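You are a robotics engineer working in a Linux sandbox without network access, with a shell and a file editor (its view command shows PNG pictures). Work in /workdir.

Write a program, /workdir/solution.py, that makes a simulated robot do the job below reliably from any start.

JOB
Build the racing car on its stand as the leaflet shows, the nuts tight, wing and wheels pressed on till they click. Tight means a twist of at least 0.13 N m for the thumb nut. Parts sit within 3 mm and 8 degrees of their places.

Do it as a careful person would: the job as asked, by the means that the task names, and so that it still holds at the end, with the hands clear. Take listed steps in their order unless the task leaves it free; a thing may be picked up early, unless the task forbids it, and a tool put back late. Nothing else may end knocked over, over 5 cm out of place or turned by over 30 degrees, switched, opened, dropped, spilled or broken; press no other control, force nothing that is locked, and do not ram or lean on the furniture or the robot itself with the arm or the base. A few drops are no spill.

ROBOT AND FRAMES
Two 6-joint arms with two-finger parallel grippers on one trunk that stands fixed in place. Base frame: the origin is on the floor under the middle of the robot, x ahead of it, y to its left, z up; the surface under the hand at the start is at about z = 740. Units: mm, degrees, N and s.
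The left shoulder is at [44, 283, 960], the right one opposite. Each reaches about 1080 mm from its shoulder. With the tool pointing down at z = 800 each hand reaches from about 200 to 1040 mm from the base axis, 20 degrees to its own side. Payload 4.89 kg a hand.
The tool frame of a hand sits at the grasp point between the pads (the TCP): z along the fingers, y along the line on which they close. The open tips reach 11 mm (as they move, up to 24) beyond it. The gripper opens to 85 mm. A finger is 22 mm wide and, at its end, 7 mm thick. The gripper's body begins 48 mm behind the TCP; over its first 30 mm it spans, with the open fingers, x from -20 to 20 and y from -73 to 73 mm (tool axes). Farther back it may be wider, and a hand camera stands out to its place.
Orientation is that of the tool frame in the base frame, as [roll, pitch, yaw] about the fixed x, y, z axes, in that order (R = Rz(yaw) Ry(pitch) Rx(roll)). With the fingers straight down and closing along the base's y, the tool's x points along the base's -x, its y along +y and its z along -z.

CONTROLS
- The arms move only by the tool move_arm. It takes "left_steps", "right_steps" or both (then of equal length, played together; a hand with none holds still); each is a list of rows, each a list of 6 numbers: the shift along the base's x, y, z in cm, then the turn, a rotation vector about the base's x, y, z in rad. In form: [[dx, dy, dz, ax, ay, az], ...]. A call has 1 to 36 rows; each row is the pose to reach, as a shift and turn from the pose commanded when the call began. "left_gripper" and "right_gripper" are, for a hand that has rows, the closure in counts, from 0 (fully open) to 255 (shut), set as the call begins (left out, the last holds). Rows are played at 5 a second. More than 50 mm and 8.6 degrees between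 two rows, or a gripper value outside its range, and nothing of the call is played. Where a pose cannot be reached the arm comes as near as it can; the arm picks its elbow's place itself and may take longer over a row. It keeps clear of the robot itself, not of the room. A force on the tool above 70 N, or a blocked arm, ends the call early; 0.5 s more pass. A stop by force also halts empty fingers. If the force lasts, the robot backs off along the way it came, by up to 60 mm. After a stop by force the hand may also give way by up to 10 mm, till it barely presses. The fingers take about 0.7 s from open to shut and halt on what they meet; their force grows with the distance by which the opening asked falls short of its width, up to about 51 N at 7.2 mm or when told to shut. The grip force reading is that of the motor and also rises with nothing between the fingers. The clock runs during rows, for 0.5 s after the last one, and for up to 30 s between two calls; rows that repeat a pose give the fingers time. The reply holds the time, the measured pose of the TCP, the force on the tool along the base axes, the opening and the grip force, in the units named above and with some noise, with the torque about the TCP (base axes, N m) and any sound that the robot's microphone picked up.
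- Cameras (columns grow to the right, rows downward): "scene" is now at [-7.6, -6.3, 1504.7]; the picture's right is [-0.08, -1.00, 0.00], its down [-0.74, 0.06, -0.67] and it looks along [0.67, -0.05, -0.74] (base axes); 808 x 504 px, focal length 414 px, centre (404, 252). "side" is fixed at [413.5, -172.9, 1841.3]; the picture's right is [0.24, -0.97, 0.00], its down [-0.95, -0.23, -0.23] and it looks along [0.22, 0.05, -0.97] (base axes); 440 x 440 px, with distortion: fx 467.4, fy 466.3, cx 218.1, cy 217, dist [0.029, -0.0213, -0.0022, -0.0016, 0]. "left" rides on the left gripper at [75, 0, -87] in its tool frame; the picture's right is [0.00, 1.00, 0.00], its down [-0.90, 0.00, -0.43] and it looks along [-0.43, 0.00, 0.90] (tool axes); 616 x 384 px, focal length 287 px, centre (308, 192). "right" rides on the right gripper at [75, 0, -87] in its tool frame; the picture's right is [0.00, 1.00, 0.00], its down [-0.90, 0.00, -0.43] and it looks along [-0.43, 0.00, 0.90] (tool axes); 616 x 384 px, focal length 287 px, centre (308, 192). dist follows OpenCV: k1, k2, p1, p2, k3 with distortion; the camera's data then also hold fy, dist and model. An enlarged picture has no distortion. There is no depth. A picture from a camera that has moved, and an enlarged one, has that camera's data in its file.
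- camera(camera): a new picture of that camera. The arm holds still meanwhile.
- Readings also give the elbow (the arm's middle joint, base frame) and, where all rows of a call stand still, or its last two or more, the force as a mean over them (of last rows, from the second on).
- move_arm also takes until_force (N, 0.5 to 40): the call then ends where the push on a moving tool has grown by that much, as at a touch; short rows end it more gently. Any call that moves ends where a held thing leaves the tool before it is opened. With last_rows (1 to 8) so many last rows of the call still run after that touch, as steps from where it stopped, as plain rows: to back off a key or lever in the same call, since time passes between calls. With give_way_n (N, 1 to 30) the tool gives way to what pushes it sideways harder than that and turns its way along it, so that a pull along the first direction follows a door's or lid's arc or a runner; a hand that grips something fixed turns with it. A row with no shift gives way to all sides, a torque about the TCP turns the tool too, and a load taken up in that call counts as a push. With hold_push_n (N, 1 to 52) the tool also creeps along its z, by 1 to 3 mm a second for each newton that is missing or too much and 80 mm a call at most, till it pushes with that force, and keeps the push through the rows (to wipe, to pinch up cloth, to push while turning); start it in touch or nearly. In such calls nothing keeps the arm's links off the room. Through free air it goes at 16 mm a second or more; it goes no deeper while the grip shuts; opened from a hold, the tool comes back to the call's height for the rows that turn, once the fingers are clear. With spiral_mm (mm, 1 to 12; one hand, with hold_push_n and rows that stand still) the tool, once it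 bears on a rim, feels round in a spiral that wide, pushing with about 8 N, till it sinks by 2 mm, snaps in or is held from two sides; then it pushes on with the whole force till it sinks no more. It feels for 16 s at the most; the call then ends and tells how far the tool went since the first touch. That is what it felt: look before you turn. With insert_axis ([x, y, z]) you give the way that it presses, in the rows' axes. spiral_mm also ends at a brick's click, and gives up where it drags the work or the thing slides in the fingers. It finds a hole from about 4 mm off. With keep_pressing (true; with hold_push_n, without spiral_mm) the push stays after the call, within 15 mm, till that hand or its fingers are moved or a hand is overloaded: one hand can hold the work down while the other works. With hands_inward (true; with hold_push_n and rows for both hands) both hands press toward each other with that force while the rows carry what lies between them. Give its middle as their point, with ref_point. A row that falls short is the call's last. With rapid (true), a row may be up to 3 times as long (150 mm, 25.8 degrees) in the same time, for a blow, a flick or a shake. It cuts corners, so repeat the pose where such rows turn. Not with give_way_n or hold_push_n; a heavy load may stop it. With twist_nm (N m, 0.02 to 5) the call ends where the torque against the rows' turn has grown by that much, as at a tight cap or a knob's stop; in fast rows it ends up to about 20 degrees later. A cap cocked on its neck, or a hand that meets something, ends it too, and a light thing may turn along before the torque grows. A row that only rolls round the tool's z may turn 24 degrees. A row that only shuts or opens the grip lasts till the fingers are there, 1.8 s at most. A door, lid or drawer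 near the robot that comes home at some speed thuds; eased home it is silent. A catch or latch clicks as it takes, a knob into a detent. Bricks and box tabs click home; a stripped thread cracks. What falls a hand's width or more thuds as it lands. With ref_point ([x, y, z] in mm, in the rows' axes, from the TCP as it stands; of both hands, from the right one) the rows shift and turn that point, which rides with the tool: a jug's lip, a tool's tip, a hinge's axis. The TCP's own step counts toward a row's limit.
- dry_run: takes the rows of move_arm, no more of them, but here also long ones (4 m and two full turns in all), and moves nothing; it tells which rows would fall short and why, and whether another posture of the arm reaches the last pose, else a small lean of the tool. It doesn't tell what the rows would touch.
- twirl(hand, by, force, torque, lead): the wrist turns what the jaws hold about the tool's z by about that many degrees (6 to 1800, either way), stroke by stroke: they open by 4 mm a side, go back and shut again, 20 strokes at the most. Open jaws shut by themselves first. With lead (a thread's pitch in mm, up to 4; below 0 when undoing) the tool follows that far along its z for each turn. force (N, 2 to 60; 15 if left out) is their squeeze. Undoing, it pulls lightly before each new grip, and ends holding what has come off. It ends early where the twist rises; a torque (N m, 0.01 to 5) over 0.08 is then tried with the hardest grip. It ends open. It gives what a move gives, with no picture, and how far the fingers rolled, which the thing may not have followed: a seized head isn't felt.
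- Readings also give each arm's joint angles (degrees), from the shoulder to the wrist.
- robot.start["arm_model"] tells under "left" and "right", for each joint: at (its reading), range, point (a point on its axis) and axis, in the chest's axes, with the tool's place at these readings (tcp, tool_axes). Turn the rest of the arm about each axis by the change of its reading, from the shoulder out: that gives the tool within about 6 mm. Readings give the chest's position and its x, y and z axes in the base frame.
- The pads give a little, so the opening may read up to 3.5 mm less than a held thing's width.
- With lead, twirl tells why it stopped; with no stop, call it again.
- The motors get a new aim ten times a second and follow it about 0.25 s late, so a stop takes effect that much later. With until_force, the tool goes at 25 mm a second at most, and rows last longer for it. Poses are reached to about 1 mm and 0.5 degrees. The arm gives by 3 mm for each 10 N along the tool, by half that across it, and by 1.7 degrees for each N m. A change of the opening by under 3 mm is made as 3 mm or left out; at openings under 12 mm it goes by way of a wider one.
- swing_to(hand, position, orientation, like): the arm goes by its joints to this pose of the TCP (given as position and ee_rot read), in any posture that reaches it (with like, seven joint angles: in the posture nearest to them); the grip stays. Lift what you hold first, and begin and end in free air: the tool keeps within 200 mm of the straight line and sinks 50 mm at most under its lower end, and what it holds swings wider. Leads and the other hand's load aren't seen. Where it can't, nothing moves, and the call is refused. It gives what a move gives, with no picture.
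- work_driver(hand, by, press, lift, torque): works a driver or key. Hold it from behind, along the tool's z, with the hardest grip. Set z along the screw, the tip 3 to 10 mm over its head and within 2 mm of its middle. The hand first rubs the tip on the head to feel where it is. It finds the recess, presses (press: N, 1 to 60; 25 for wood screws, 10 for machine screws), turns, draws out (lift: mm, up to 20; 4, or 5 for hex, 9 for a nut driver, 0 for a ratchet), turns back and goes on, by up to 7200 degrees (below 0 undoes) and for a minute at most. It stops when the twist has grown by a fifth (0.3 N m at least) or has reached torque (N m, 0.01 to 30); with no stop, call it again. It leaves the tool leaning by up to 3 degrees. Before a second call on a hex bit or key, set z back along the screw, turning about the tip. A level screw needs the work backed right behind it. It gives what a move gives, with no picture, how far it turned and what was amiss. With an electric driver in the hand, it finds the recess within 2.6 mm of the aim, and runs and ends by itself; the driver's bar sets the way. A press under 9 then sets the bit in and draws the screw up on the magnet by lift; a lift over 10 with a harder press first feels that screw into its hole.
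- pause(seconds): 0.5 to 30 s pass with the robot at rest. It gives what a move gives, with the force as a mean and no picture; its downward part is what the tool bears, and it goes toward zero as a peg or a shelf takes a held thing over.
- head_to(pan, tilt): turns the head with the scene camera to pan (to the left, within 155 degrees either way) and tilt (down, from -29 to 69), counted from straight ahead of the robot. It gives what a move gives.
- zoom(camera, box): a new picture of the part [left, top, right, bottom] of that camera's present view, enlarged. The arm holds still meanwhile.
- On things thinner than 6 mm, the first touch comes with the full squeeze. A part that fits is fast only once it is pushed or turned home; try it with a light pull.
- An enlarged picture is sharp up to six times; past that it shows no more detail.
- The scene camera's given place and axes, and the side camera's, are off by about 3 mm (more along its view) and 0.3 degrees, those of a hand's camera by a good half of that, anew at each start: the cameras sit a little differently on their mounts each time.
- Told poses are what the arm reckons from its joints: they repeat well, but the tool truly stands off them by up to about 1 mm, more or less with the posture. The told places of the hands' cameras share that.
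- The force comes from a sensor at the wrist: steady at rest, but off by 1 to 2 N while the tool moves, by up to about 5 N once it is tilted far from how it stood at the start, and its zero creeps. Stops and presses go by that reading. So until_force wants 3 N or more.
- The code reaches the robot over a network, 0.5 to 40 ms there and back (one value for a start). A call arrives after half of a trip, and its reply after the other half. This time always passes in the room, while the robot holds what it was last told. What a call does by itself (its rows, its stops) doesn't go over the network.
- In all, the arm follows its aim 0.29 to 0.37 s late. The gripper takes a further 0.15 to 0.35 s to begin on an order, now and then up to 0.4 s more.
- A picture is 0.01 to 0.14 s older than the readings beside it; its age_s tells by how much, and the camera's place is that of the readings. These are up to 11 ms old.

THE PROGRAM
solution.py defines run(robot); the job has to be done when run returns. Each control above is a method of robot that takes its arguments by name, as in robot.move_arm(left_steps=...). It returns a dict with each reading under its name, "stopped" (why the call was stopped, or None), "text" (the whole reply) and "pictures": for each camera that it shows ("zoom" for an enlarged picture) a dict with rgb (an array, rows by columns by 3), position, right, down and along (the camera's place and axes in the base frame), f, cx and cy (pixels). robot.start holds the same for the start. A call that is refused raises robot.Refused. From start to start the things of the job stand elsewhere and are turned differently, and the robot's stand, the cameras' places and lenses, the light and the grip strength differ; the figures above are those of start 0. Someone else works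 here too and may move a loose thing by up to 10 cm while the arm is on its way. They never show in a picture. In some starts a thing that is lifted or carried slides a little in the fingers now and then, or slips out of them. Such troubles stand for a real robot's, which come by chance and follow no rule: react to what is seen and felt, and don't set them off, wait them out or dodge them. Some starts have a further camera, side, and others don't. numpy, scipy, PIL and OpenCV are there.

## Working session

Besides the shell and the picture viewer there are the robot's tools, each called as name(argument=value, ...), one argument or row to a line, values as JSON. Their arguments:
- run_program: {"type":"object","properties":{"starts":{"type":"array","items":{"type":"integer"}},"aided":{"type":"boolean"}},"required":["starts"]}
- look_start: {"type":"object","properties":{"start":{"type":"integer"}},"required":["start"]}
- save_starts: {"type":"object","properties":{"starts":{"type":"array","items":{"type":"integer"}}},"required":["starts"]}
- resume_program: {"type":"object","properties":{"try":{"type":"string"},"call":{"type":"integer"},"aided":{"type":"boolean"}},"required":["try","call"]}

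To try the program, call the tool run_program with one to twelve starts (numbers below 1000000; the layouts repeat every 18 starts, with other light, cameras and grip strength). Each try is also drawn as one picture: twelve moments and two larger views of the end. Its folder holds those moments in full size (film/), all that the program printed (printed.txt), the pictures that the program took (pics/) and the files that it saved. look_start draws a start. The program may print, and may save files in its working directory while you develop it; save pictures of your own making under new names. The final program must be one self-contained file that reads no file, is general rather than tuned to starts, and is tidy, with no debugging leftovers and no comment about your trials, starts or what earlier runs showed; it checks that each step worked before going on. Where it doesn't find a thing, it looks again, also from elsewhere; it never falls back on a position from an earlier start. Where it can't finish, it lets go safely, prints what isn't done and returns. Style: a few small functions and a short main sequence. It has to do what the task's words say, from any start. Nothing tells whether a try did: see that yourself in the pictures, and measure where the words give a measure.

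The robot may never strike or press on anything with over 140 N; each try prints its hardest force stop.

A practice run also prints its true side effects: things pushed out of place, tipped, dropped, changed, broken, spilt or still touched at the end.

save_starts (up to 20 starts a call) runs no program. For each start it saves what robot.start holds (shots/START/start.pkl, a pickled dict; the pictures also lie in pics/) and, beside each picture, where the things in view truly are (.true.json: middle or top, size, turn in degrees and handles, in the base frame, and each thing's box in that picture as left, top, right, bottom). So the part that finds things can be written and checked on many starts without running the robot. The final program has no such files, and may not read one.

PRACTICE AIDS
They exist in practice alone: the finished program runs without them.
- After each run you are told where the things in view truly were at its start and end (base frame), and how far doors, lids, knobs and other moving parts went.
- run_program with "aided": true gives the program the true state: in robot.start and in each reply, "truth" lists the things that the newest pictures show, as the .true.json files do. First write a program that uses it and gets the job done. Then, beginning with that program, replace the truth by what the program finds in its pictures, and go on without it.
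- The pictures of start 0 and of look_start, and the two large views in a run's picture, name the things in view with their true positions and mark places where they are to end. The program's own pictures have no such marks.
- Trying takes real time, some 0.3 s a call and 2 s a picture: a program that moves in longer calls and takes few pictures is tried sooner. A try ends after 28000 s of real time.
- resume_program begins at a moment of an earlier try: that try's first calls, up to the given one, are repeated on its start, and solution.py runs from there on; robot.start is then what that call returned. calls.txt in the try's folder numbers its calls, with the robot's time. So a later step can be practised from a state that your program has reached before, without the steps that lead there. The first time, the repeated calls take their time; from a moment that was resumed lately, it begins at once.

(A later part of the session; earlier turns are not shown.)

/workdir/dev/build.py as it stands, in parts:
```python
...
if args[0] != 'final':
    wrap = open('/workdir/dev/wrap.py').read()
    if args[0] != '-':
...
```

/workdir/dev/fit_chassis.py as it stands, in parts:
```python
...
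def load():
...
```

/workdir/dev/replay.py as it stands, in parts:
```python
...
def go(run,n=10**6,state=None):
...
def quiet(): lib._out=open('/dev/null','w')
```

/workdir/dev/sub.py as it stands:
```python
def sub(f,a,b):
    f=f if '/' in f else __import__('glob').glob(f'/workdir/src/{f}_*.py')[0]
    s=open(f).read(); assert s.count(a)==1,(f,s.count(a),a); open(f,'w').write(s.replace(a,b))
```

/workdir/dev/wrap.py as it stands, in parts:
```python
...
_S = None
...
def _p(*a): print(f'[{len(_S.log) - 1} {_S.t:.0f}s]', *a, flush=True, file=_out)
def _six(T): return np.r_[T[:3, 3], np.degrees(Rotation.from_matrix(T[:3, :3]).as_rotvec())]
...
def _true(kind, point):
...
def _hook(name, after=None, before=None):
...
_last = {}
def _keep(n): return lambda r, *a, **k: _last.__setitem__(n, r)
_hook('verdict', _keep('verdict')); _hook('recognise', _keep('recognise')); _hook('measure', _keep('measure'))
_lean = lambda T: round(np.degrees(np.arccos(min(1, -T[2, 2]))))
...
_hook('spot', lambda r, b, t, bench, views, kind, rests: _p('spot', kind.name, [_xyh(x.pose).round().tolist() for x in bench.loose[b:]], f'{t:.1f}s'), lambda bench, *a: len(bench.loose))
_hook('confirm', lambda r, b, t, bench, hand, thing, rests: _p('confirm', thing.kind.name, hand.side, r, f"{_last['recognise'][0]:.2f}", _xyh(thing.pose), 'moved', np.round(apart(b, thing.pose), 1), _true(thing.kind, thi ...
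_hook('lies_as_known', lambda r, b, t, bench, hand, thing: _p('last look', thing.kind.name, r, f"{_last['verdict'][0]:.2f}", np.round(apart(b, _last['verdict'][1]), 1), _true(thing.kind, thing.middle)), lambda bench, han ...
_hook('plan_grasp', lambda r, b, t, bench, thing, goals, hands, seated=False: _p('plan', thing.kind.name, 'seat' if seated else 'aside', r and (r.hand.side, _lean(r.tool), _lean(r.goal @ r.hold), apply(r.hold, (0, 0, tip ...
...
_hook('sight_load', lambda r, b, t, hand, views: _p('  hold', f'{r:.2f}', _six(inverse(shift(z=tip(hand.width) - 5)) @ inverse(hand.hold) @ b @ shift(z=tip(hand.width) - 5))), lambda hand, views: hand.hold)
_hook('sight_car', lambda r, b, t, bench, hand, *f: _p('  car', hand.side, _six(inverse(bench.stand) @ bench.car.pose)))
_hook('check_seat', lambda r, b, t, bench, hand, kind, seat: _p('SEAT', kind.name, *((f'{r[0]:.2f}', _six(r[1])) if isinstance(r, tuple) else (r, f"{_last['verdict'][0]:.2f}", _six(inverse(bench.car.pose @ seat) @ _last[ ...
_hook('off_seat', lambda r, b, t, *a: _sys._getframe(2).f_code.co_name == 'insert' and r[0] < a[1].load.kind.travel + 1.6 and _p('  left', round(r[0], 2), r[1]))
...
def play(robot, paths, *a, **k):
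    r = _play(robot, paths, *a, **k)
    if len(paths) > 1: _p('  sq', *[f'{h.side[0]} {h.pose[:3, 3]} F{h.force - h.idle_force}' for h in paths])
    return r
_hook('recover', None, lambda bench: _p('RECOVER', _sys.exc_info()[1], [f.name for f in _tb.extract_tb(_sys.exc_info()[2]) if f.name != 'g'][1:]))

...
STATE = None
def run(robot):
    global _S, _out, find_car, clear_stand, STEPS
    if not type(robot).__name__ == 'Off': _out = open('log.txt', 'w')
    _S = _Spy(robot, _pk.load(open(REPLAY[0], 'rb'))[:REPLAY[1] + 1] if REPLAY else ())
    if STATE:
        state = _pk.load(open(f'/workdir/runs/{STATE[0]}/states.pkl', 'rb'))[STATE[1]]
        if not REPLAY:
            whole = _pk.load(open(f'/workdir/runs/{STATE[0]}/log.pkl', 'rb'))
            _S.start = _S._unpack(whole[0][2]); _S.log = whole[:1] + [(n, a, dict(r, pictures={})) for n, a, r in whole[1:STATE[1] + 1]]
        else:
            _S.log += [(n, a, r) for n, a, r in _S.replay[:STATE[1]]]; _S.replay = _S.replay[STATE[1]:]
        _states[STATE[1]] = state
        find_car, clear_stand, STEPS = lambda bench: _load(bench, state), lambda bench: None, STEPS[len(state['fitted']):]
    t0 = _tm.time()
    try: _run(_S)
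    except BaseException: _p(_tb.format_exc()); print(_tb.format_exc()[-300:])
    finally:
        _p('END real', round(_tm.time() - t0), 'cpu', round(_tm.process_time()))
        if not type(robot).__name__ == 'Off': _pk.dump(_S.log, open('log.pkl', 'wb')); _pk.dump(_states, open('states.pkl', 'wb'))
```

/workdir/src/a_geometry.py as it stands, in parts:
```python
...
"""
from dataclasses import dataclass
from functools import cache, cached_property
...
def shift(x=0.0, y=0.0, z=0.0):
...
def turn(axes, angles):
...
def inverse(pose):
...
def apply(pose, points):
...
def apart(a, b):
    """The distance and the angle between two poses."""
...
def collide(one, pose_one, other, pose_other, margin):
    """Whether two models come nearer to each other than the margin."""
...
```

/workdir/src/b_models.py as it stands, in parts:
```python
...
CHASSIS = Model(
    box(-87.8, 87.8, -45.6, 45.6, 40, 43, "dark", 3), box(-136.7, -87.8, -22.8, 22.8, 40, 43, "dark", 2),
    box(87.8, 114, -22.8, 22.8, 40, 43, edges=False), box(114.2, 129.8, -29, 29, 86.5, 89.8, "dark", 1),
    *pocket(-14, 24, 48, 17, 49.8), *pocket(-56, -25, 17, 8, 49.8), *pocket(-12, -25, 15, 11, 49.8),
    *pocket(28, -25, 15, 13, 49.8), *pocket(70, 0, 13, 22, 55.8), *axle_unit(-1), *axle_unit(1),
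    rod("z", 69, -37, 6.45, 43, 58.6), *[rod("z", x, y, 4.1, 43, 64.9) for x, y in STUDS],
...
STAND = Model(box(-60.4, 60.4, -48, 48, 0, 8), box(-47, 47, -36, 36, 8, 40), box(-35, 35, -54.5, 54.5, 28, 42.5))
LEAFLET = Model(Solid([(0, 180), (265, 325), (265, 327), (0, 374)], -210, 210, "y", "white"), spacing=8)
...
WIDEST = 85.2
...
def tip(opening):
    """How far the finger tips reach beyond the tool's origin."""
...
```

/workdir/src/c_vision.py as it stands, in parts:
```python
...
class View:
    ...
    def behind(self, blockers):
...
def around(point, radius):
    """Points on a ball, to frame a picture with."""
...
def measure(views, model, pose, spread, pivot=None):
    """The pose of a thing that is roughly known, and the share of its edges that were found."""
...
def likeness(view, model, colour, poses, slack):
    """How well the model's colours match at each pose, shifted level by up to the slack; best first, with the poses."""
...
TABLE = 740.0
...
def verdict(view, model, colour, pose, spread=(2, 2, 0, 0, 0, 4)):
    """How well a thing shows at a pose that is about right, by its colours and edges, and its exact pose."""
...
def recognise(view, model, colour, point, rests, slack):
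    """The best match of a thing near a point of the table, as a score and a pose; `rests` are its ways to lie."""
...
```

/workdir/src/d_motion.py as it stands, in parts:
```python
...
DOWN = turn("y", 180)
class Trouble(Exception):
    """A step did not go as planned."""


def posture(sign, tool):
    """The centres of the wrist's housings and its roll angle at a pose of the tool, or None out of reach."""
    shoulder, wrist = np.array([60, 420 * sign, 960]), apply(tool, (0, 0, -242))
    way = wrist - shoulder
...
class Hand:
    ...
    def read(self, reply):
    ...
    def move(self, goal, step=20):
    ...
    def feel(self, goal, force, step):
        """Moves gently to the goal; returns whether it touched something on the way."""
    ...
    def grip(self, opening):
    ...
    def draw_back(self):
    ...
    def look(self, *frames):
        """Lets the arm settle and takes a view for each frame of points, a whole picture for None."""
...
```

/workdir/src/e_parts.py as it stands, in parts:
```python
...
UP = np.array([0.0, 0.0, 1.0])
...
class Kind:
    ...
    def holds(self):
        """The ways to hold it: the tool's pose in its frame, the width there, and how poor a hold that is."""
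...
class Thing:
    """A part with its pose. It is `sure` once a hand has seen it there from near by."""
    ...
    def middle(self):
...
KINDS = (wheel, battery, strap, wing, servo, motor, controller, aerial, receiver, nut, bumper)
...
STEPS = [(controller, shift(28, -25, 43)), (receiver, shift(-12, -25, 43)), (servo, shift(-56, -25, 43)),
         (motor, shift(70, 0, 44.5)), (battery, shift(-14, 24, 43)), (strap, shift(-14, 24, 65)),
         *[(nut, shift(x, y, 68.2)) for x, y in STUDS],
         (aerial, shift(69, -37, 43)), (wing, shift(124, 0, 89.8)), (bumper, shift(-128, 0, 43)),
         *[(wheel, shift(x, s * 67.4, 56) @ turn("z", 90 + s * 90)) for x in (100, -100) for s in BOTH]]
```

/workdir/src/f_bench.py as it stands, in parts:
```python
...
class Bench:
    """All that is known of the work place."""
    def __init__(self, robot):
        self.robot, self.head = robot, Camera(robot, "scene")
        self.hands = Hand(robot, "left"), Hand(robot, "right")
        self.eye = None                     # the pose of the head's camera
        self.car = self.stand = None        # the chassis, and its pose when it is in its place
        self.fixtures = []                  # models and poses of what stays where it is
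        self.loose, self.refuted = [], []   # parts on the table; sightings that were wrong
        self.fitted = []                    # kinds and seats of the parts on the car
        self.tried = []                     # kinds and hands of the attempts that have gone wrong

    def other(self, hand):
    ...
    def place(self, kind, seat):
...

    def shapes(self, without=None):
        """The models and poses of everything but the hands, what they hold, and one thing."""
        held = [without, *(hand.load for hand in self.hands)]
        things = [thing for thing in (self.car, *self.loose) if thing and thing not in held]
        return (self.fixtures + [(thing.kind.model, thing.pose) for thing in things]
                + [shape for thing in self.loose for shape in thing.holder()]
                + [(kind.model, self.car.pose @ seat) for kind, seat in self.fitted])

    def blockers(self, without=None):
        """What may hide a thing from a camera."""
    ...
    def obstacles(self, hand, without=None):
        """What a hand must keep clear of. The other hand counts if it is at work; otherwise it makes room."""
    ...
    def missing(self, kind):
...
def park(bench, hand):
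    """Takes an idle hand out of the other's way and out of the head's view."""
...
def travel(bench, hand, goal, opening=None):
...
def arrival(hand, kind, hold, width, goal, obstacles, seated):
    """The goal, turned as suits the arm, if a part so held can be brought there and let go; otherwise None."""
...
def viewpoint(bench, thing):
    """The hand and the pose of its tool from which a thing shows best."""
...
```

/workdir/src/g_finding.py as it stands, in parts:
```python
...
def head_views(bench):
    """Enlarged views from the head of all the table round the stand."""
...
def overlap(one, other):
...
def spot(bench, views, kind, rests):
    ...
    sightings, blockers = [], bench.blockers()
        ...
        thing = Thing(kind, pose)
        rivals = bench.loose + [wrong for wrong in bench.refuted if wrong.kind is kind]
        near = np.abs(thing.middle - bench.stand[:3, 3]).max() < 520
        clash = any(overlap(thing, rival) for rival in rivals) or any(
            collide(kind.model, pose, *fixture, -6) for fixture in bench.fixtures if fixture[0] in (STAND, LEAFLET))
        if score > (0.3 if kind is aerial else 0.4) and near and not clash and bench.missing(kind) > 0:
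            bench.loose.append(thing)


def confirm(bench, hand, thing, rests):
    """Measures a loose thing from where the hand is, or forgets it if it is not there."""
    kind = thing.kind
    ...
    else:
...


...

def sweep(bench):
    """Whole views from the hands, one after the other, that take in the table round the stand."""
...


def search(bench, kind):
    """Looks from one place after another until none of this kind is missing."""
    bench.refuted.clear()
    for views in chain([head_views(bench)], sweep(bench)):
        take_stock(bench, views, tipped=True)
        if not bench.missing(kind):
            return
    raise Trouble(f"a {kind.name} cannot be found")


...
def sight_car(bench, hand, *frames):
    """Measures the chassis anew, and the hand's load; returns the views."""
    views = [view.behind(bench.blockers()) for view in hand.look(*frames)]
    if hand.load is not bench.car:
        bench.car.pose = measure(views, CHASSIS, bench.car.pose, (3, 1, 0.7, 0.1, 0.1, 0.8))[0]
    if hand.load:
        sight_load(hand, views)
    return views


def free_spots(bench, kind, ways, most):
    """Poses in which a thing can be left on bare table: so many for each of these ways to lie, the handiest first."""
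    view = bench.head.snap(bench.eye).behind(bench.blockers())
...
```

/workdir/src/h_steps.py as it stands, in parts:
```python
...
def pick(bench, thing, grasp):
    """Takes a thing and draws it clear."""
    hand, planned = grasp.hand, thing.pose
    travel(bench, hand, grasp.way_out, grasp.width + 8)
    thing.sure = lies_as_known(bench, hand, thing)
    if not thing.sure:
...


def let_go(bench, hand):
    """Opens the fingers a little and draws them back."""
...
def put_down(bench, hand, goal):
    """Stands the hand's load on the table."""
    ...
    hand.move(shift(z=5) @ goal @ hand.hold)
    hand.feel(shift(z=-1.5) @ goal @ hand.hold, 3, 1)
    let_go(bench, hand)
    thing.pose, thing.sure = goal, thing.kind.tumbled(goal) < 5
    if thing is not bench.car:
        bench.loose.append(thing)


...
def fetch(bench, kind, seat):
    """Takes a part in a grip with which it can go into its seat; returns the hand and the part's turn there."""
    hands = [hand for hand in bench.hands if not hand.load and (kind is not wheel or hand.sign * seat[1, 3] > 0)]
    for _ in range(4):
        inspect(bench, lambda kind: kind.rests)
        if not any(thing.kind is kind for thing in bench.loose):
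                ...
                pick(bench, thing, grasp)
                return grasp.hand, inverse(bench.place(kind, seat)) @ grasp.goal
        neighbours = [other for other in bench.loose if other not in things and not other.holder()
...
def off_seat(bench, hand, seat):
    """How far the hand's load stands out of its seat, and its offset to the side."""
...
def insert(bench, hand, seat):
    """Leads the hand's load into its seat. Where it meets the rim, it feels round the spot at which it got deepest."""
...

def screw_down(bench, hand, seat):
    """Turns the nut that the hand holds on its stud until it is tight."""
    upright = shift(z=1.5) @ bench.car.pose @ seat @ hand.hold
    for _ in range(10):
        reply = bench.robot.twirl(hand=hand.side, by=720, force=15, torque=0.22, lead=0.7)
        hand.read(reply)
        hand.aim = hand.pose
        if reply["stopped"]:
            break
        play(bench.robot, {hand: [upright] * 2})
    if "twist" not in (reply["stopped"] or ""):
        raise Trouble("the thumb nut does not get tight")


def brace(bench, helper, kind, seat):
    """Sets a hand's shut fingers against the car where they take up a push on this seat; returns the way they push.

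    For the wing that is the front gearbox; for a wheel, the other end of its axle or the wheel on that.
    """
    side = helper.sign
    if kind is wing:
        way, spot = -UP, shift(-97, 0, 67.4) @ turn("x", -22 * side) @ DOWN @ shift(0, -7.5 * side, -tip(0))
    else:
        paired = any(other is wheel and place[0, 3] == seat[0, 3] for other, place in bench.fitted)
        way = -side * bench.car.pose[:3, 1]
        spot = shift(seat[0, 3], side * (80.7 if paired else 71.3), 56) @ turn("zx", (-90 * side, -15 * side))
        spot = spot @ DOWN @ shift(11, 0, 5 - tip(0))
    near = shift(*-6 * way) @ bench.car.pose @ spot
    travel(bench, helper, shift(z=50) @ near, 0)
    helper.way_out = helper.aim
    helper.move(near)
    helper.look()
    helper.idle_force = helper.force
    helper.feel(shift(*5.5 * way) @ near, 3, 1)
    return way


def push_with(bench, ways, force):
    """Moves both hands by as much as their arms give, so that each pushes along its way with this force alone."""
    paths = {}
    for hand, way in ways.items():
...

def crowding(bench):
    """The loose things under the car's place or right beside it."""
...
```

```bash
cd /workdir && grep -v 'spot\|  hold' runs/021_start9/log.txt | cut -c1-170 | head -100
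```

```text
[355 0s] plan bumper seat ('right', 0, 0, array([ -0. , -43.5,   9.5]), array([587.,  10., 784.,  -0.])) 0.6s
[359 862s] last look bumper True 0.88 [0.1 0. ] true-est [-0.9  0.3 -0.2] yaw -22.0 tilt 0
[363 870s] picked bumper 20.1
[367 876s]   car right [-2.62 -0.89 -0.3   0.01  0.01 -0.04]
[372 884s]   left 16.4 [-0.06  0.08  0.  ]
[377 888s]   car right [ 2.06 -0.45  0.03 -0.   -0.    0.42]
[377 888s] SEAT bumper 0.78 [ 0.05  0.33 -0.32 -0.11 -0.35  0.18] true-est [-0.9  0.4 -0.7] yaw 91.0 tilt 0
[377 888s] STATE 11
[377 888s] plan wheel seat ('right', 0, 0, array([-0., -7., -9.]), array([820., -58., 796.,   0.])) 0.6s
[380 893s] last look wheel True 0.60 [0.9 0.3] true-est [-0.3  0.2  0. ] yaw 180.0 tilt 90
[384 901s] picked wheel 56.1
[388 907s]   car right [ 2.31 -0.68 -0.07 -0.01  0.    0.51]
[393 915s]   left 3.63 [-0.25  0.   -0.16]
[397 924s]   feel True goal-pose [-0.81 -1.26 -0.08] F [ 0.7  1.8 -0.8]
[398 925s]   sq r [820.5 -68.4 807.8] F[-0.48 -0.66 -0.3 ] l [820.3  98.5 812.2] F[ 0.73  0.46 -0.45]
[399 926s]   sq r [820.3 -67.8 807.5] F[-0.49 -2.36  1.31] l [820.4  98.2 812.2] F[ 0.74  2.46 -0.3 ]
[400 928s]   sq r [820.3 -67.7 807.5] F[-0.1  -3.96  0.79] l [820.5  98.2 811.4] F[0.32 3.3  0.3 ]
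[401 929s]   sq r [820.3 -67.7 807.5] F[-0.13 -4.05  0.84] l [820.5  98.2 811.4] F[0.35 3.24 0.24]
[402 930s]   sq r [820.1 -67.8 807.8] F[-0.13 -5.6  -0.43] l [820.6  97.9 811.4] F[-0.01  5.44 -0.14]
[403 932s]   sq r [820.3 -67.6 807.6] F[-0.39 -8.59  0.51] l [820.5  97.9 811.5] F[ 1.55  8.25 -0.31]
[404 933s]   sq r [820.3 -67.8 807.8] F[-0.36 -9.75 -0.32] l [820.7  97.5 811.1] F[-0.9  10.43  1.23]
[405 934s]   sq r [820.5 -67.5 807.8] F[ -0.79 -13.4   -0.35] l [820.7  97.6 811.2] F[ 0.57 13.29  0.15]
[406 936s]   sq r [820.4 -66.9 807.6] F[ -1.52 -15.76   1.05] l [820.7  97.6 811.2] F[-0.19 15.79  1.71]
[407 937s]   sq r [820.1 -67.1 807.7] F[ -0.41 -18.25  -0.11] l [821.   97.  811.3] F[-0.62 18.68  0.72]
[408 938s]   sq r [820.6 -66.8 807.7] F[ -0.96 -21.72  -0.33] l [821.2  97.2 811.2] F[-1.57 20.98  2.19]
[409 940s]   sq r [820.5 -66.7 807.8] F[  0.07 -24.44  -0.21] l [821.3  96.8 811.7] F[-0.11 24.67  0.35]
[410 941s]    ! move_arm ['heard: snap']
[410 941s]   sq r [820.4 -66.2 807.9] F[ -0.13 -26.25   0.14] l [821.4  96.7 811.7] F[-1.16 27.29  2.25]
[411 942s]   sq r [820.5 -66.2 807.9] F[ -0.63 -29.68   1.68] l [821.4  96.6 811.7] F[-1.58 29.72  0.63]
[412 943s]   sq r [820.5 -66.3 807.9] F[  0.24 -27.36  -0.17] l [821.4  96.6 811.7] F[-0.98 27.81  0.56]
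[413 945s]   sq r [820.5 -65.9 807.8] F[  1.28 -21.35  -0.58] l [821.1  97.1 811.7] F[ 0.58 21.84 -0.22]
[414 946s]   sq r [819.9 -65.8 807.9] F[  0.75 -14.23  -0.33] l [820.6  97.4 811.7] F[ 0.98 16.06 -1.11]
[415 947s]   sq r [819.7 -66.2 807.7] F[ 1.21 -8.78 -0.22] l [820.2  97.3 812.1] F[ 0.93 10.85 -1.99]
[422 955s]   car right [ 1.37 -0.47 -0.3  -0.   -0.01  0.8 ]
[422 955s] SEAT wheel 0.58 [-0.1  -0.41 -1.46  0.41 -1.64 -0.11] true-est [-1.  -0.1 -0.2] yaw -179.0 tilt 90
[422 955s] STATE 12
[422 955s] plan wheel seat ('left', 0, 0, array([-0., -7., -9.]), array([ 818.,   78.,  796., -179.])) 0.5s
[426 963s] last look wheel True 0.58 [0.5 1.6] true-est [-0.1  0.2  0. ] yaw -1.0 tilt 90
[430 972s] picked wheel 55.5
[434 976s]   car left [ 0.92  0.32 -0.6   0.01 -0.01  0.81]
[439 984s]   left 4.58 [-0.78  0.    0.39]
[441 990s] RECOVER the right arm met something ['fit', 'press_home', 'brace', 'move', 'follow']
[442 992s]    ! move_arm ['heard: thud']
[450 1009s]   feel True goal-pose [ 0.3  -0.32 -3.36] F [ 0.6  0.2 -1.2]
[452 1012s] plan wheel seat ('left', 0, 0, array([-0., -7., -9.]), array([ 818.,   79.,  796., -179.])) 0.5s
[455 1020s] last look wheel True 0.59 [1.  0.9] true-est [-0.5 -0.   0. ] yaw -1.0 tilt 90
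[459 1029s] picked wheel 55.5
[463 1033s]   car left [-2.33  0.79 -0.78  0.01 -0.02  0.91]
[468 1041s]   left 3.87 [-0.45  0.   -0.86]
[472 1050s]   feel False goal-pose [-0.09 -1.01  0.05] F [ 2.2 -0.7  0.8]
[473 1051s]   sq l [814.7  90.3 806. ] F[-0.42 -0.08 -0.69] r [816.9 -83.9 811.4] F[ 0.28 -0.48 -0.27]
[474 1052s]   sq l [814.8  90.3 806. ] F[-0.43 -0.11 -0.68] r [817.  -83.1 811.6] F[ 0.49 -0.29 -0.26]
[475 1054s]   sq l [814.8  89.2 806.3] F[-0.73 -0.12 -0.74] r [816.7 -82.  810.5] F[ 0.25 -0.49 -0.35]
[476 1055s]   sq l [814.9  88.4 806. ] F[-0.6  -0.23 -0.26] r [816.8 -80.9 810.6] F[ 0.27 -0.54 -0.33]
[477 1056s]   sq l [815.   87.2 805.7] F[-0.54  0.09 -0.45] r [816.8 -79.9 810.4] F[ 0.2  -0.47 -0.51]
[478 1058s]   sq l [814.   85.1 805.6] F[-0.02 -0.36 -0.39] r [817.6 -77.9 809.5] F[ 0.29 -0.37 -0.63]
[479 1059s]   sq l [814.   83.  805.4] F[-0.3  -0.17 -0.7 ] r [817.4 -75.9 808.4] F[ 0.39 -0.29 -0.48]
[480 1060s]   sq l [814.3  81.2 805.5] F[-0.56  0.25 -0.69] r [817.2 -74.  808.4] F[ 0.37 -0.35 -0.28]
[481 1061s]   sq l [814.4  79.1 805.4] F[-0.79 -0.38 -0.76] r [817.1 -71.7 807.3] F[ 0.32 -0.27 -0.08]
[482 1063s]   sq l [814.6  77.2 805.5] F[-0.65  0.04 -0.58] r [817.1 -69.7 806.1] F[ 0.04 -0.54 -0.35]
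[483 1064s]   sq l [813.6  75.  805.3] F[-0.61 -0.07 -0.42] r [817.2 -67.7 805.3] F[ 0.16 -0.35 -0.34]
[484 1065s]   sq l [813.5  73.  804.9] F[-0.22 -0.24 -0.71] r [816.7 -65.8 804.3] F[ 0.42 -0.26 -0.5 ]
[485 1067s]   sq l [813.6  71.2 804.9] F[-0.2  -0.14 -0.54] r [816.6 -63.7 802.2] F[ 0.38 -0.21 -0.18]
[486 1068s]   sq l [813.9  69.  804.9] F[-0.16 -0.08 -0.5 ] r [817.4 -61.7 801.2] F[ 0.02 -0.36 -0.38]
[487 1069s]   sq l [814.   66.8 804.9] F[-0.22 -0.43 -0.94] r [817.6 -59.6 799.1] F[ 0.06 -0.31 -0.26]
[488 1070s]   sq l [814.3  65.1 804.7] F[-0.41 -0.14 -0.64] r [817.3 -57.8 797.9] F[ 0.3  -0.34 -0.34]
[489 1072s]   sq l [814.3  63.  804.6] F[-0.36  0.34 -0.88] r [817.1 -55.7 796.1] F[ 0.36 -0.47 -0.11]
[490 1073s]   sq l [814.4  60.8 804.5] F[-0.39 -0.12 -0.95] r [817.2 -53.7 794. ] F[ 0.35 -0.44  0.13]
[491 1074s]   sq l [813.6  59.1 804.5] F[-0.74 -0.19 -0.67] r [816.8 -51.9 792.2] F[ 0.31 -0.62  0.09]
[492 1076s]   sq l [813.5  56.9 804.6] F[ 0.02 -0.12 -0.93] r [816.8 -50.2 790.4] F[ 0.27 -0.4  -0.26]
[493 1077s]   sq l [813.7  54.9 804.2] F[-0.4  -0.21 -0.63] r [816.6 -48.1 788.2] F[ 0.39 -0.7   0.22]
[494 1078s]   sq l [813.8  53.3 804.9] F[-0.67 -0.4  -0.56] r [816.9 -46.  786.2] F[ 0.29 -0.62 -0.24]
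[495 1080s]   sq l [814.2  51.2 804.9] F[-0.28  0.05 -0.61] r [817.3 -44.2 784.6] F[ 0.49 -0.2  -0.08]
[496 1081s]   sq l [814.2  49.4 804.7] F[-0.53 -0.41 -1.29] r [816.9 -41.5 784. ] F[ 0.35 -0.39 -0.48]
[497 1082s]   sq l [813.3  48.1 804.8] F[-0.2  -0.46 -1.14] r [817.  -40.6 783.9] F[ 0.5  -0.29 -0.37]
[498 1084s]   sq l [813.2  48.3 803.7] F[-0.2  -0.43 -0.75] r [817.  -40.6 783.9] F[ 0.49 -0.28 -0.37]
[505 1091s]   car left [-4.22  0.72 -1.09  0.01 -0.    0.69]
[505 1091s] SEAT wheel 0.05 [ 0.09  0.5   8.42 -3.22  0.01  0.91] true-est [ -8.9   9.1 -43.4] yaw 94.0 tilt 180
[505 1091s] STATE 13
[505 1091s] plan wheel seat ('right', 0, 0, array([ 0.,  0., -9.]), array([614., -58., 795.,   1.])) 0.1s
[509 1100s] last look wheel False 0.39 [0.3 0.6] true-est [-0.8  1.2  2.3] yaw 99.0 tilt 77
[509 1100s] RECOVER the wheel is no longer where it was ['fit', 'fetch', 'pick']
[512 1104s] confirm wheel right False 0.36 [517.8   9.8 767.7   0. ] moved [0. 0.] true-est [-0.8  1.2  2.3] yaw 99.0 tilt 77
[512 1104s] plan wheel seat ('right', 0, 0, array([ 0.,  0., -9.]), array([614., -58., 795.,   1.])) 0.1s
[515 1108s] last look wheel True 0.63 [2.  1.2] true-est [-0.7  0.6  0. ] yaw 179.0 tilt 90
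[519 1117s] picked wheel 56.1
[523 1121s]   car right [-0.05 -0.09 -1.64  0.01 -0.    1.  ]
[526 1128s]   left 4.11 [ 0.12  0.   -0.48]
[528 1132s] RECOVER the left arm met something ['fit', 'press_home', 'brace', 'move', 'follow']
[537 1146s]   feel False goal-pose [-0.   -0.82 -1.32] F [ 0.  -0.5  2.8]
[539 1149s] plan wheel seat ('right', 0, 0, array([ 0.,  0., -9.]), array([619., -59., 795.,   1.])) 0.1s
[542 1153s] last look wheel False 0.39 [2.2 5. ] true-est [6.2 0.2 0.3] yaw -180.0 tilt 90
[542 1153s] RECOVER the wheel is no longer where it was ['fit', 'fetch', 'pick']
[545 1156s] confirm wheel right True 0.64 [524.9 -30.1 767.7   0.8] moved [7.1 0.8] true-est [-0.9  0.1  0.3] yaw -180.0 tilt 90
[545 1156s] plan wheel seat ('right', 0, 0, array([ 0.,  0., -9.]), array([619., -59., 795.,   1.])) 0.1s
[548 1160s] last look wheel True 0.59 [0.1 0.9] true-est [-0.9  0.2  0.3] yaw -180.0 tilt 90
[552 1168s] picked wheel 55.2
[556 1172s]   car right [ 1.69 -0.36 -1.85  0.02 -0.02  1.39]
[558 1177s]   left 3.94 [0.28 0.   0.2 ]
[560 1182s] RECOVER the left arm met something ['fit', 'press_home', 'brace', 'move', 'follow']
```

```bash
cd /workdir/dev && python3 calls.py 021_start9 372 375 | cut -c1-200; python3 calls.py 021_start9 393 397 | cut -c1-200;  python3 calls.py 021_start9 439 443 | cut -c1-250; python3 pic.py 021_start9 2 .9 376 387 421 433
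```

```text
372 move_arm 883.8 {'until_force': 3.0, 'right_steps': (11, [-0.0, 0.0, -1.01, 0.0, 0.0, 0.0])} 
      r [586.8, -35.0, 833.3] [-179.8, 0.5, -89.8] F [0.2, -0.8, 0.7] T [0.05, 0.12, 0.0] w 20.1 j7 -66.0
373 move_arm 885.9 {'right_steps': (5, [0.0, 0.0, 0.0, 0.0, 0.0, 0.0]), 'right_gripper': 183} 
      r [586.8, -35.0, 833.3] [-179.8, 0.5, -89.8] F [0.57, -0.48, 0.22] T [0.12, 0.07, 0.0] w 23.7 j7 -66.0
374 move_arm 887.4 {'right_steps': (4, [0.0, 0.0, 5.5, 0.0, 0.0, 0.0])} 
      r [586.7, -35.4, 888.0] [-179.8, 0.5, -89.8] F [0.6, -0.4, -1.0] T [0.06, 0.07, -0.02] w 23.7 j7 -66.0
375 pause 888.5 {'seconds': 0.5} 
393 move_arm 915.1 {'until_force': 5, 'right_steps': (15, [-0.01, 1.4, -0.0, 0.0, 0.0, 0.0])} 
      r [820.7, -68.3, 807.9] [179.9, -0.8, -89.4] F [0.8, -2.2, -2.4] T [0.08, -0.01, -0.01] w 56.1 j7 -74.8
394 move_arm 919.3 {'left_steps': (17, [41.94, -41.73, -23.79, -0.2, -0.21, -1.55]), 'left_gripper': 255} 
      l [819.5, 102.4, 862.1] [-179.9, 15.0, 90.7] F [0.77, 0.15, -0.23] T [-0.12, -0.07, 0.09] w 0.0 j7 -80.0
395 move_arm 920.8 {'left_steps': (4, [0.0, 0.0, -5.0, 0.0, 0.0, 0.0])} 
      l [819.4, 102.6, 811.8] [-179.9, 15.0, 90.8] F [-0.1, 0.9, -0.3] T [-0.13, 0.0, 0.06] w 0.0 j7 -80.0
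396 pause 921.8 {'seconds': 0.5} 
397 move_arm 923.8 {'until_force': 3, 'left_steps': (6, [0.0, -0.55, 0.0, 0.0, 0.0, 0.0])} stopped in row 6 (left hand): the force on the tool changed by as much as was asked; the commanded pose now l
      l [820.3, 98.5, 812.2] [-180.0, 15.0, 90.7] F [0.7, 1.8, -0.8] T [-0.15, 0.07, 0.02] w 0.0 j7 -79.7
439 move_arm 984.5 {'until_force': 5, 'left_steps': (14, [0.02, -1.34, 0.0, 0.0, 0.0, 0.0])} 
      l [818.5, 90.2, 807.9] [-179.9, -1.1, 91.0] F [0.9, 2.3, -3.0] T [-0.05, 0.05, 0.03] w 55.5 j7 -74.5
440 move_arm 988.6 {'right_steps': (17, [41.98, 43.84, -23.84, 0.21, -0.2, 1.57]), 'right_gripper': 255} 
      r [820.1, -81.0, 861.6] [-180.0, 14.9, -89.0] F [2.76, 0.13, 0.33] T [0.1, 0.23, 0.07] w 0.0 j7 -80.2
441 move_arm 990.1 {'right_steps': (4, [0.0, 0.0, -5.0, 0.0, 0.0, 0.0])} 
      r [825.5, -83.3, 819.9] [-178.9, 15.2, -89.1] F [15.1, -1.3, 13.6] T [0.07, 0.06, -0.02] w 0.0 j7 -80.1
442 move_arm 991.5 {'left_steps': (3, [0.04, 2.2, -0.07, -0.02, -0.0, -0.0])} 
      l [818.0, 111.9, 808.3] [-179.9, 0.0, 90.8] F [-0.1, -1.1, 1.7] T [-0.05, 0.02, 0.0] w 55.5 j7 -76.5
443 move_arm 993.0 {'right_steps': (4, [0.0, 0.0, 5.0, 0.0, 0.0, 0.0])} 
      r [820.0, -81.6, 861.8] [180.0, 14.9, -89.1] F [2.4, -0.1, 0.2] T [0.01, 0.3, 0.06] w 0.0 j7 -80.2
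```

View /tmp/a.png

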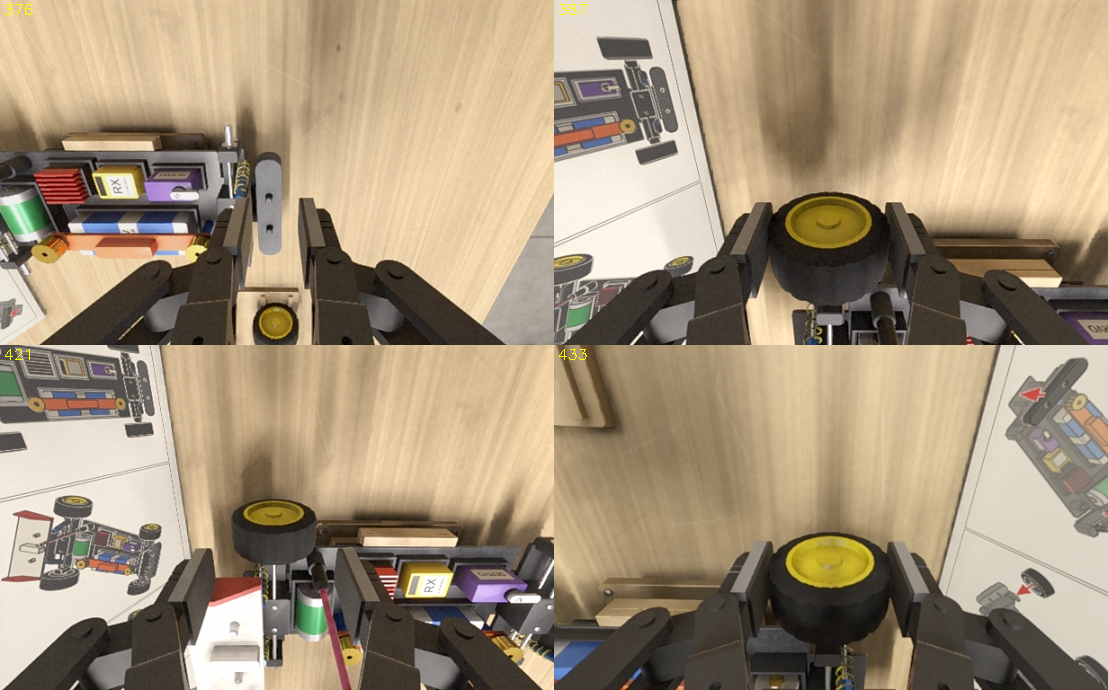

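```bash
cd /workdir/dev && export OMP_NUM_THREADS=1 && cp ../runs/016_start9/states.pkl /tmp/s16.pkl && cat > t6.py <<'E'
from replay import *
import lib
quiet()
_m=lib.measure
def m(views,model,*a,**k):
    r=_m(views,model,*a,**k)
    if model is CHASSIS and len(a[1])==6 and a[1][0]==3: print(len(lib._S.log)-1,'%.2f'%r[1],'%.2f'%likeness(views[0],CHASSIS,'dark',[r[0]],0)[0][0],end=' | ')
    return r
lib.measure=m
go(sys.argv[1],int(sys.argv[2]),int(sys.argv[3]))
E
python3 t6.py 021_start9 600 355 2>&1 | grep '|' | cut -c1-700
```

```text
367 0.67 0.18 | 377 0.52 0.23 | 388 0.59 0.10 | 422 0.49 0.19 | 434 0.54 0.10 | The right arm met something.
463 0.17 0.08 | The wheel was pressed on with 57 N, but no click was heard.
505 0.08 0.09 | The wheel is no longer where it was.
523 0.14 0.10 | The left arm met something.
556 0.12 0.10 | The left arm met something.
582 0.09 0.10 | The left arm met something.
```

```bash
cd /workdir/dev && export OMP_NUM_THREADS=1 && python3 - <<'E'
from sub import sub
sub('d','''    """A step did not go as planned."""
''','''    """A step did not go as planned."""


class Hopeless(Exception):
    """The job cannot be finished."""
''')
sub('g','''    if hand.load is not bench.car:
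        bench.car.pose = measure(views, CHASSIS, bench.car.pose, (3, 1, 0.7, 0.1, 0.1, 0.8))[0]
''','''    if hand.load is not bench.car:
        pose, share = measure(views, CHASSIS, bench.car.pose, (3, 1, 0.7, 0.1, 0.1, 0.8))
        if share < 0.35:
            pose = measure(views, CHASSIS, bench.car.pose, (9, 2, 0.7, 0.1, 0.1, 1.5))[0]
            pose, share = measure(views, CHASSIS, pose, (1, 1, 0.7, 0.1, 0.1, 0.5))
        if share < 0.25:
            raise Trouble("the car is not where it should be")
        bench.car.pose = pose
''')
sub('g','''        rivals = bench.loose + [wrong for wrong in bench.refuted if wrong.kind is kind]
        near = np.abs(thing.middle - bench.stand[:3, 3]).max() < 520
        clash = any(overlap(thing, rival) for rival in rivals) or any(
            collide(kind.model, pose, *fixture, -6) for fixture in bench.fixtures if fixture[0] in (STAND, LEAFLET))
        if score > (0.3 if kind is aerial else 0.4) and near and not clash and bench.missing(kind) > 0:
''','''        near = np.abs(thing.middle - bench.stand[:3, 3]).max() < 520
        wrong = any(other.kind is kind and np.linalg.norm(other.middle - thing.middle) < 20 for other in bench.refuted)
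        clash = any(overlap(thing, other) for other in bench.loose) or any(
            collide(kind.model, pose, *fixture, -6) for fixture in bench.fixtures if fixture[0] in (STAND, LEAFLET))
        if score > (0.3 if kind is aerial else 0.4) and near and not wrong and not clash and bench.missing(kind) > 0:
''')
s=open('/workdir/src/g_finding.py').read()
a=s.index('def confirm'); b=s.index('def sweep')
s=s[:a]+'''def confirm(bench, hand, thing):
    """Measures a loose thing from where the hand is, or forgets it if it is not there."""
    kind = thing.kind
    view, = hand.look(around(thing.middle, kind.model.reach + 35))
    view = view.behind(bench.blockers(thing))
    rests = kind.rests if kind in bench.handled else kind.rests[:1]
    score, pose = recognise(view, kind.model, kind.colour, (*thing.middle[:2], TABLE), rests, 30)
    if score > (0.35 if kind is aerial else 0.5):
        thing.pose, thing.sure = pose, True
    else:
        bench.loose.remove(thing)
        bench.refuted.append(thing)


def inspect(bench):
    """Has a hand look at each loose thing whose pose is in doubt."""
    while doubtful := [thing for thing in bench.loose if not thing.sure]:
        thing = max(doubtful, key=lambda thing: (thing.kind is aerial, -thing.middle[1]))
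        hand, tool = viewpoint(bench, thing)
        travel(bench, hand, tool, WIDEST)
        confirm(bench, hand, thing)


def take_stock(bench, views):
    """Looks for all that is missing in these views; returns whether everything is accounted for."""
    for tumbled in (False, True):
        for _ in range(3):
            for kind in KINDS:
                if bench.missing(kind) and (kind in bench.handled or not tumbled):
                    spot(bench, views, kind, kind.rests[1:] if tumbled else kind.rests[:1])
            refuted = len(bench.refuted)
            inspect(bench)
            if len(bench.refuted) == refuted:
                break
    return not any(map(bench.missing, KINDS))


'''+s[b:]
s=s.replace('''    bench.refuted.clear()
    for views in chain([head_views(bench)], sweep(bench)):
        take_stock(bench, views, tipped=True)
''','''    bench.refuted.clear()
    bench.handled.add(kind)
    for views in chain([head_views(bench)], sweep(bench)):
        take_stock(bench, views)
''').replace('raise Trouble(f"a {kind.name} cannot be found")','raise Trouble(f"the {kind.name} cannot be found")')
open('/workdir/src/g_finding.py','w').write(s)
sub('f','''        self.tried = []  ''','''        self.handled = set()                # the kinds of which a part may have tumbled
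        self.tried = []  ''')
sub('f','''    def shapes(self, without=None):''','''    def occupied(self, seat):
        return any(apart(seat, taken)[0] < 1 for _, taken in self.fitted)

    def shapes(self, without=None):''')
s=open('/workdir/src/h_steps.py').read()
s=s.replace("inspect(bench, lambda kind: kind.rests)","inspect(bench)")
s=s.replace('''    hand, planned = grasp.hand, thing.pose
''','''    hand, planned = grasp.hand, thing.pose
    bench.handled.add(thing.kind)
''')
s=s.replace('''    thing.pose, thing.sure = goal, thing.kind.tumbled(goal) < 5
    if thing is not bench.car:
        bench.loose.append(thing)
''','')
s=s.replace('''    hand.feel(shift(z=-1.5) @ goal @ hand.hold, 3, 1)
    let_go(bench, hand)
''','''    hand.feel(shift(z=-1.5) @ goal @ hand.hold, 3, 1)
    bench.leave(thing)
    let_go(bench, hand)
''')
a=s.index('def screw_down'); b=s.index('def crowding')
s=s[:a]+'''def screw_down(bench, hand, seat):
    """Turns the nut that the hand holds down its stud; returns whether it got tight."""
    upright, rolled = shift(z=1.5) @ bench.car.pose @ seat @ hand.hold, 0
    for _ in range(9):
        reply = bench.robot.twirl(hand=hand.side, by=720, force=15, torque=0.22, lead=0.7)
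        hand.read(reply)
        hand.aim, rolled = hand.pose, rolled + reply["fingers rolled"]
        if "twist" in (reply["stopped"] or "") and rolled > 1400:
            return True
        play(bench.robot, {hand: [upright] * 2})
    return False


def brace(bench, helper, kind, seat):
    """Sets a hand's shut fingers against the car where they take up a push on this seat; returns the way they push.

    For the wing that is the front gearbox; for a wheel, the other end of its axle or the wheel on that.
    """
    side = helper.sign
    if kind is wing:
        way, spot = -UP, shift(-97, 0, 67.4) @ turn("x", -22 * side) @ DOWN @ shift(0, -7.5 * side, -tip(0))
    else:
        way, reach = -side * bench.car.pose[:3, 1], 80.7 if bench.occupied(shift(y=-2 * seat[1, 3]) @ seat) else 71.3
        spot = shift(seat[0, 3], side * reach, 56) @ turn("zx", (-90 * side, -15 * side))
        spot = spot @ DOWN @ shift(11, 0, 5 - tip(0))
    near = shift(*-6 * way) @ bench.car.pose @ spot
    travel(bench, helper, shift(z=50) @ near, 0)
    helper.way_out = helper.aim
    if helper.feel(near, 5, 4):
        raise Trouble(f"the {helper.side} hand met something beside the car")
    helper.look()
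    helper.idle_force = helper.force
    helper.feel(shift(*5.5 * way) @ near, 3, 1)
    return way


def push_with(bench, ways, force):
    """Moves both hands by as much as their arms give, so that each pushes along its way with this force alone."""
    paths = {}
    for hand, way in ways.items():
        lacking, along = force * way + hand.force - hand.idle_force, hand.aim[:3, 2]
        step = 0.15 * (lacking + along * (along @ lacking))
        paths[hand] = [shift(*step - way * max(step @ way - 2, 0)) @ hand.aim] * 3
    play(bench.robot, paths)


def press_home(bench, hand, seat):
    """Presses the hand's load on till it clicks, while the other hand pushes as hard to keep the car in its place."""
    kind, helper = hand.load.kind, bench.other(hand)
    ways = {hand: (bench.car.pose @ seat)[:3, :3] @ kind.inward, helper: brace(bench, helper, kind, seat)}
    helper.clicked, starts = False, {each: each.pose for each in ways}
    for force in (4, 4, 5, *range(6, 58, 3)):
        push_with(bench, ways, force)
        strayed = any(apart(each.pose, starts[each])[0] > 9 for each in ways)
        if helper.clicked or strayed:
            break
    home = helper.clicked or not strayed and off_seat(bench, hand, seat)[0] < 0.7
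    for share in (0.7, 0.4, 0.1, 0):
        push_with(bench, ways, share * force * (not strayed))
    helper.aim = shift(*-6 * ways[helper]) @ helper.aim
    play(bench.robot, {helper: [helper.aim] * 2})
    if not home:
        raise Trouble(f"the {kind.name} does not click home")


def sits(bench, hand, kind, seat):
    """Whether a part is seen in its seat, from where the hand is or else from a better viewpoint."""
    for again in (False, True):
        thing = Thing(kind, bench.car.pose @ seat)
        if again:
            hand, tool = viewpoint(bench, thing)
            travel(bench, hand, tool, WIDEST)
        view = sight_car(bench, hand, None, around(thing.middle, kind.model.reach + 15))[1]
        view = view.behind(shape for shape in bench.blockers() if shape[0] is not kind.model)
        score, pose = verdict(view, kind.model, kind.colour, bench.car.pose @ seat, (0.5, 0.5, 3, 3, 3, 2))
        distance, angle = apart(pose, bench.car.pose @ seat)
        if score > 0.4 - 0.1 * again and distance < 3 and angle < 6:
            return True
    return False


def fit(bench, kind, seat):
    """Does one step of the leaflet, as far as it is still to do, and checks it."""
    hand, tight = bench.hands[1], True
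    if not bench.occupied(seat):
        hand, seat = fetch(bench, kind, seat)
        insert(bench, hand, seat)
        if kind.snaps:
            press_home(bench, hand, seat)
        if kind is nut:
            tight = screw_down(bench, hand, seat)
        bench.fitted.append((kind, seat))
        let_go(bench, hand)
        bench.other(hand).draw_back()
    if not sits(bench, hand, *bench.fitted[-1]):
        bench.fitted.pop()
        raise Trouble(f"the {kind.name} does not sit in its place")
    if not tight:
        raise Hopeless("the thumb nut does not get tight")


def straighten(bench):
    """Slides the car by its strap's rib back to where it stood, if the work has shifted it."""
    hand, hold = bench.hands[1], shift(-14, 24, 71 + tip(11.6)) @ DOWN
    for _ in range(4):
        travel(bench, hand, shift(z=60) @ bench.car.pose @ hold, 22)
        sight_car(bench, hand, None)
        back = shift(*(bench.stand - bench.car.pose)[:2, 3])
        if np.linalg.norm(back[:3, 3]) < 1.2:
            return
        hand.way_out = hand.aim
        if not hand.feel(bench.car.pose @ hold, 5, 4):
            hand.grip(0)
            hand.move(back @ hand.aim, 1)
            bench.car.pose, hand.way_out = back @ bench.car.pose, back @ hand.way_out
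            hand.grip(22)
        hand.draw_back()


def recover(bench):
    """After a mishap, brings both hands clear and empty."""
    for hand in bench.hands:
        if hand.load and not hand.holds():
            bench.leave(hand.load)
            hand.load = None
        elif hand.load:
            bench.tried.append((hand.load.kind, hand))
    for hand in sorted(bench.hands, key=lambda hand: hand.load is not None):
        hand.draw_back()
        if hand.load:
            kind = hand.load.kind
            spots = free_spots(bench, kind, [rest for rest, _ in kind.rests[bool(kind.holder):]], 16)
            goals = (arrival(hand, kind, hand.hold, hand.width, spot, bench.obstacles(hand), False) for spot in spots)
            goal = next((goal for goal in goals if goal is not None), None)
            if goal is None:
                raise Trouble(f"there is no room to put the {kind.name} down")
            put_down(bench, hand, goal)


def persist(bench, job, *details):
    """Does a job, and after a mishap tidies up and begins it again."""
    for attempt in range(8):
        try:
            if attempt:
                recover(bench)
            return job(bench, *details)
        except (Trouble, bench.robot.Refused) as trouble:
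            reason = str(trouble)
            print(f"Setback: {reason}.")
    raise Hopeless(reason)


'''+s[b:]
s=s.replace('''                return grasp.hand, inverse(bench.place(kind, seat)) @ grasp.goal''','''                return grasp.hand, inverse(bench.car.pose) @ grasp.goal''').replace("returns the hand and the part's turn there.","returns the hand and the seat, turned to suit.")
a=s.index('def run(robot)')
s=s[:a]+'''def stand_back(bench):
    recover(bench)
    for hand in bench.hands:
        park(bench, hand)


def run(robot):
    bench, steps = Bench(robot), list(STEPS)
    try:
        persist(bench, find_car)
        persist(bench, clear_stand)
        while steps:
            persist(bench, fit, *steps[0])
            steps.pop(0)
        persist(bench, straighten)
        print("The car is built.")
    except Hopeless as reason:
        print(f"Stopped because {reason}. Not done: {', '.join(kind.name for kind, _ in steps) or 'centring the car'}.")
    with suppress(Hopeless):
        persist(bench, stand_back)
'''
open('/workdir/src/h_steps.py','w').write(s)
sub('a','from dataclasses','from contextlib import suppress\nfrom dataclasses')
sub('f','''    def occupied(self''','''    def leave(self, thing):
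        """Notes that a thing has left a hand; a part has to be looked at again before it is taken."""
        if thing is not self.car:
            self.loose.append(thing)
            thing.sure = False

    def occupied(self''')
w='/workdir/dev/wrap.py'
sub(w,"_hook('confirm', lambda r, b, t, bench, hand, thing, rests: _p('confirm', thing.kind.name, hand.side, r,","_hook('confirm', lambda r, b, t, bench, hand, thing: _p('confirm', thing.kind.name, hand.side, thing in bench.loose,")
sub(w,"lambda bench, hand, thing, rests: thing.pose)","lambda bench, hand, thing: thing.pose)")
s=open(w).read()
a=s.index("_hook('check_seat'"); b=s.index('\n',a)
s=s[:a]+'''_hook('sits', lambda r, b, t, bench, hand, kind, seat: _p('SEAT', kind.name, r, len(_S.log) - b, f"{_last['verdict'][0]:.2f}", _six(inverse(bench.car.pose @ seat) @ _last['verdict'][1]).round(1), _true(kind, apply(bench.car.pose @ seat, kind.model.middle))), lambda *a: len(_S.log))'''+s[b:]
a=s.index("_hook('recover'"); b=s.index('\n',a)
s=s[:a]+'''_print = print
def print(*a, **k):
    if 'file' not in k and str(a[0]).startswith(('Setback', 'Stopped')):
        _p('TROUBLE', a[0], [f.name for f in _tb.extract_tb(_sys.exc_info()[2]) if f.name != 'g'][1:])
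    _print(*a, **k)'''+s[b:]
s=s.replace("_p('  car', hand.side, _six(inverse(bench.stand) @ bench.car.pose))","_p('  car', hand.side, _six(inverse(bench.stand) @ bench.car.pose), f\"{_last.get('carshare', 0):.2f}\")")
s=s.replace("_hook('measure', _keep('measure'))","_hook('measure', lambda r, b, t, views, model, *a: model is CHASSIS and _last.__setitem__('carshare', r[1]))")
s=s.replace("_hook('lies_as_known', lambda r, b, t, bench, hand, thing: _p('last look', thing.kind.name, r, f\"{_last['verdict'][0]:.2f}\", np.round(apart(b, _last['verdict'][1]), 1), _true(thing.kind, thing.middle)), lambda bench, hand, thing: thing.pose)","_hook('lies_as_known', lambda r, b, t, bench, hand, thing: _p('last look', thing.kind.name, r, f\"{_last['verdict'][0]:.2f}\", np.round(apart(b, _last['verdict'][1]), 1), _true(thing.kind, thing.middle)), lambda bench, hand, thing: _last.__setitem__('verdict', (-1, thing.pose)) or thing.pose)")
s=s.replace("    if len(paths) > 1: _p(","    if len(paths) > 1 and _sys._getframe(2).f_locals.get('force', 0) in (5, 15, 30, 45, 57) or 'snap' in r['text'] and len(paths) > 1: _p(")
open(w,'w').write(s)
E
python3 - <<'E'
import pickle
L=pickle.load(open('/workdir/runs/016_start9/log.pkl','rb')); print({k:v for k,v in L[241][2].items() if k in('fingers rolled','strokes','stopped')}, list(L[241][2]))
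E
sed -n '/^def put_down/,/^def plan_move/p' ../src/h_steps.py
```

```text
{'stopped': None, 'fingers rolled': 720.0, 'strokes': 6} ['stopped', 'text', 't', 'left_position', 'left_ee_rot', 'left_contact_force', 'left_mean force', 'left_wrist_torque', 'left_opening', 'left_grip_force', 'left_joint angles', 'left_elbow', 'right_position', 'right_ee_rot', 'right_contact_force', 'right_mean force', 'right_wrist_torque', 'right_opening', 'right_grip_force', 'right_joint angles', 'right_elbow', 'chest position', 'chest axes', 'head pan, tilt', 'fingers rolled', 'strokes', 'truth', 'pictures']
def put_down(bench, hand, goal):
    """Stands the hand's load on the table."""
    thing = hand.load
    travel(bench, hand, shift(z=30) @ goal @ hand.hold)
    sight_load(hand, hand.look(None))
    hand.way_out = hand.aim
    hand.move(shift(z=5) @ goal @ hand.hold)
    hand.feel(shift(z=-1.5) @ goal @ hand.hold, 3, 1)
    bench.leave(thing)
    let_go(bench, hand)


def plan_move(bench, thing):
```

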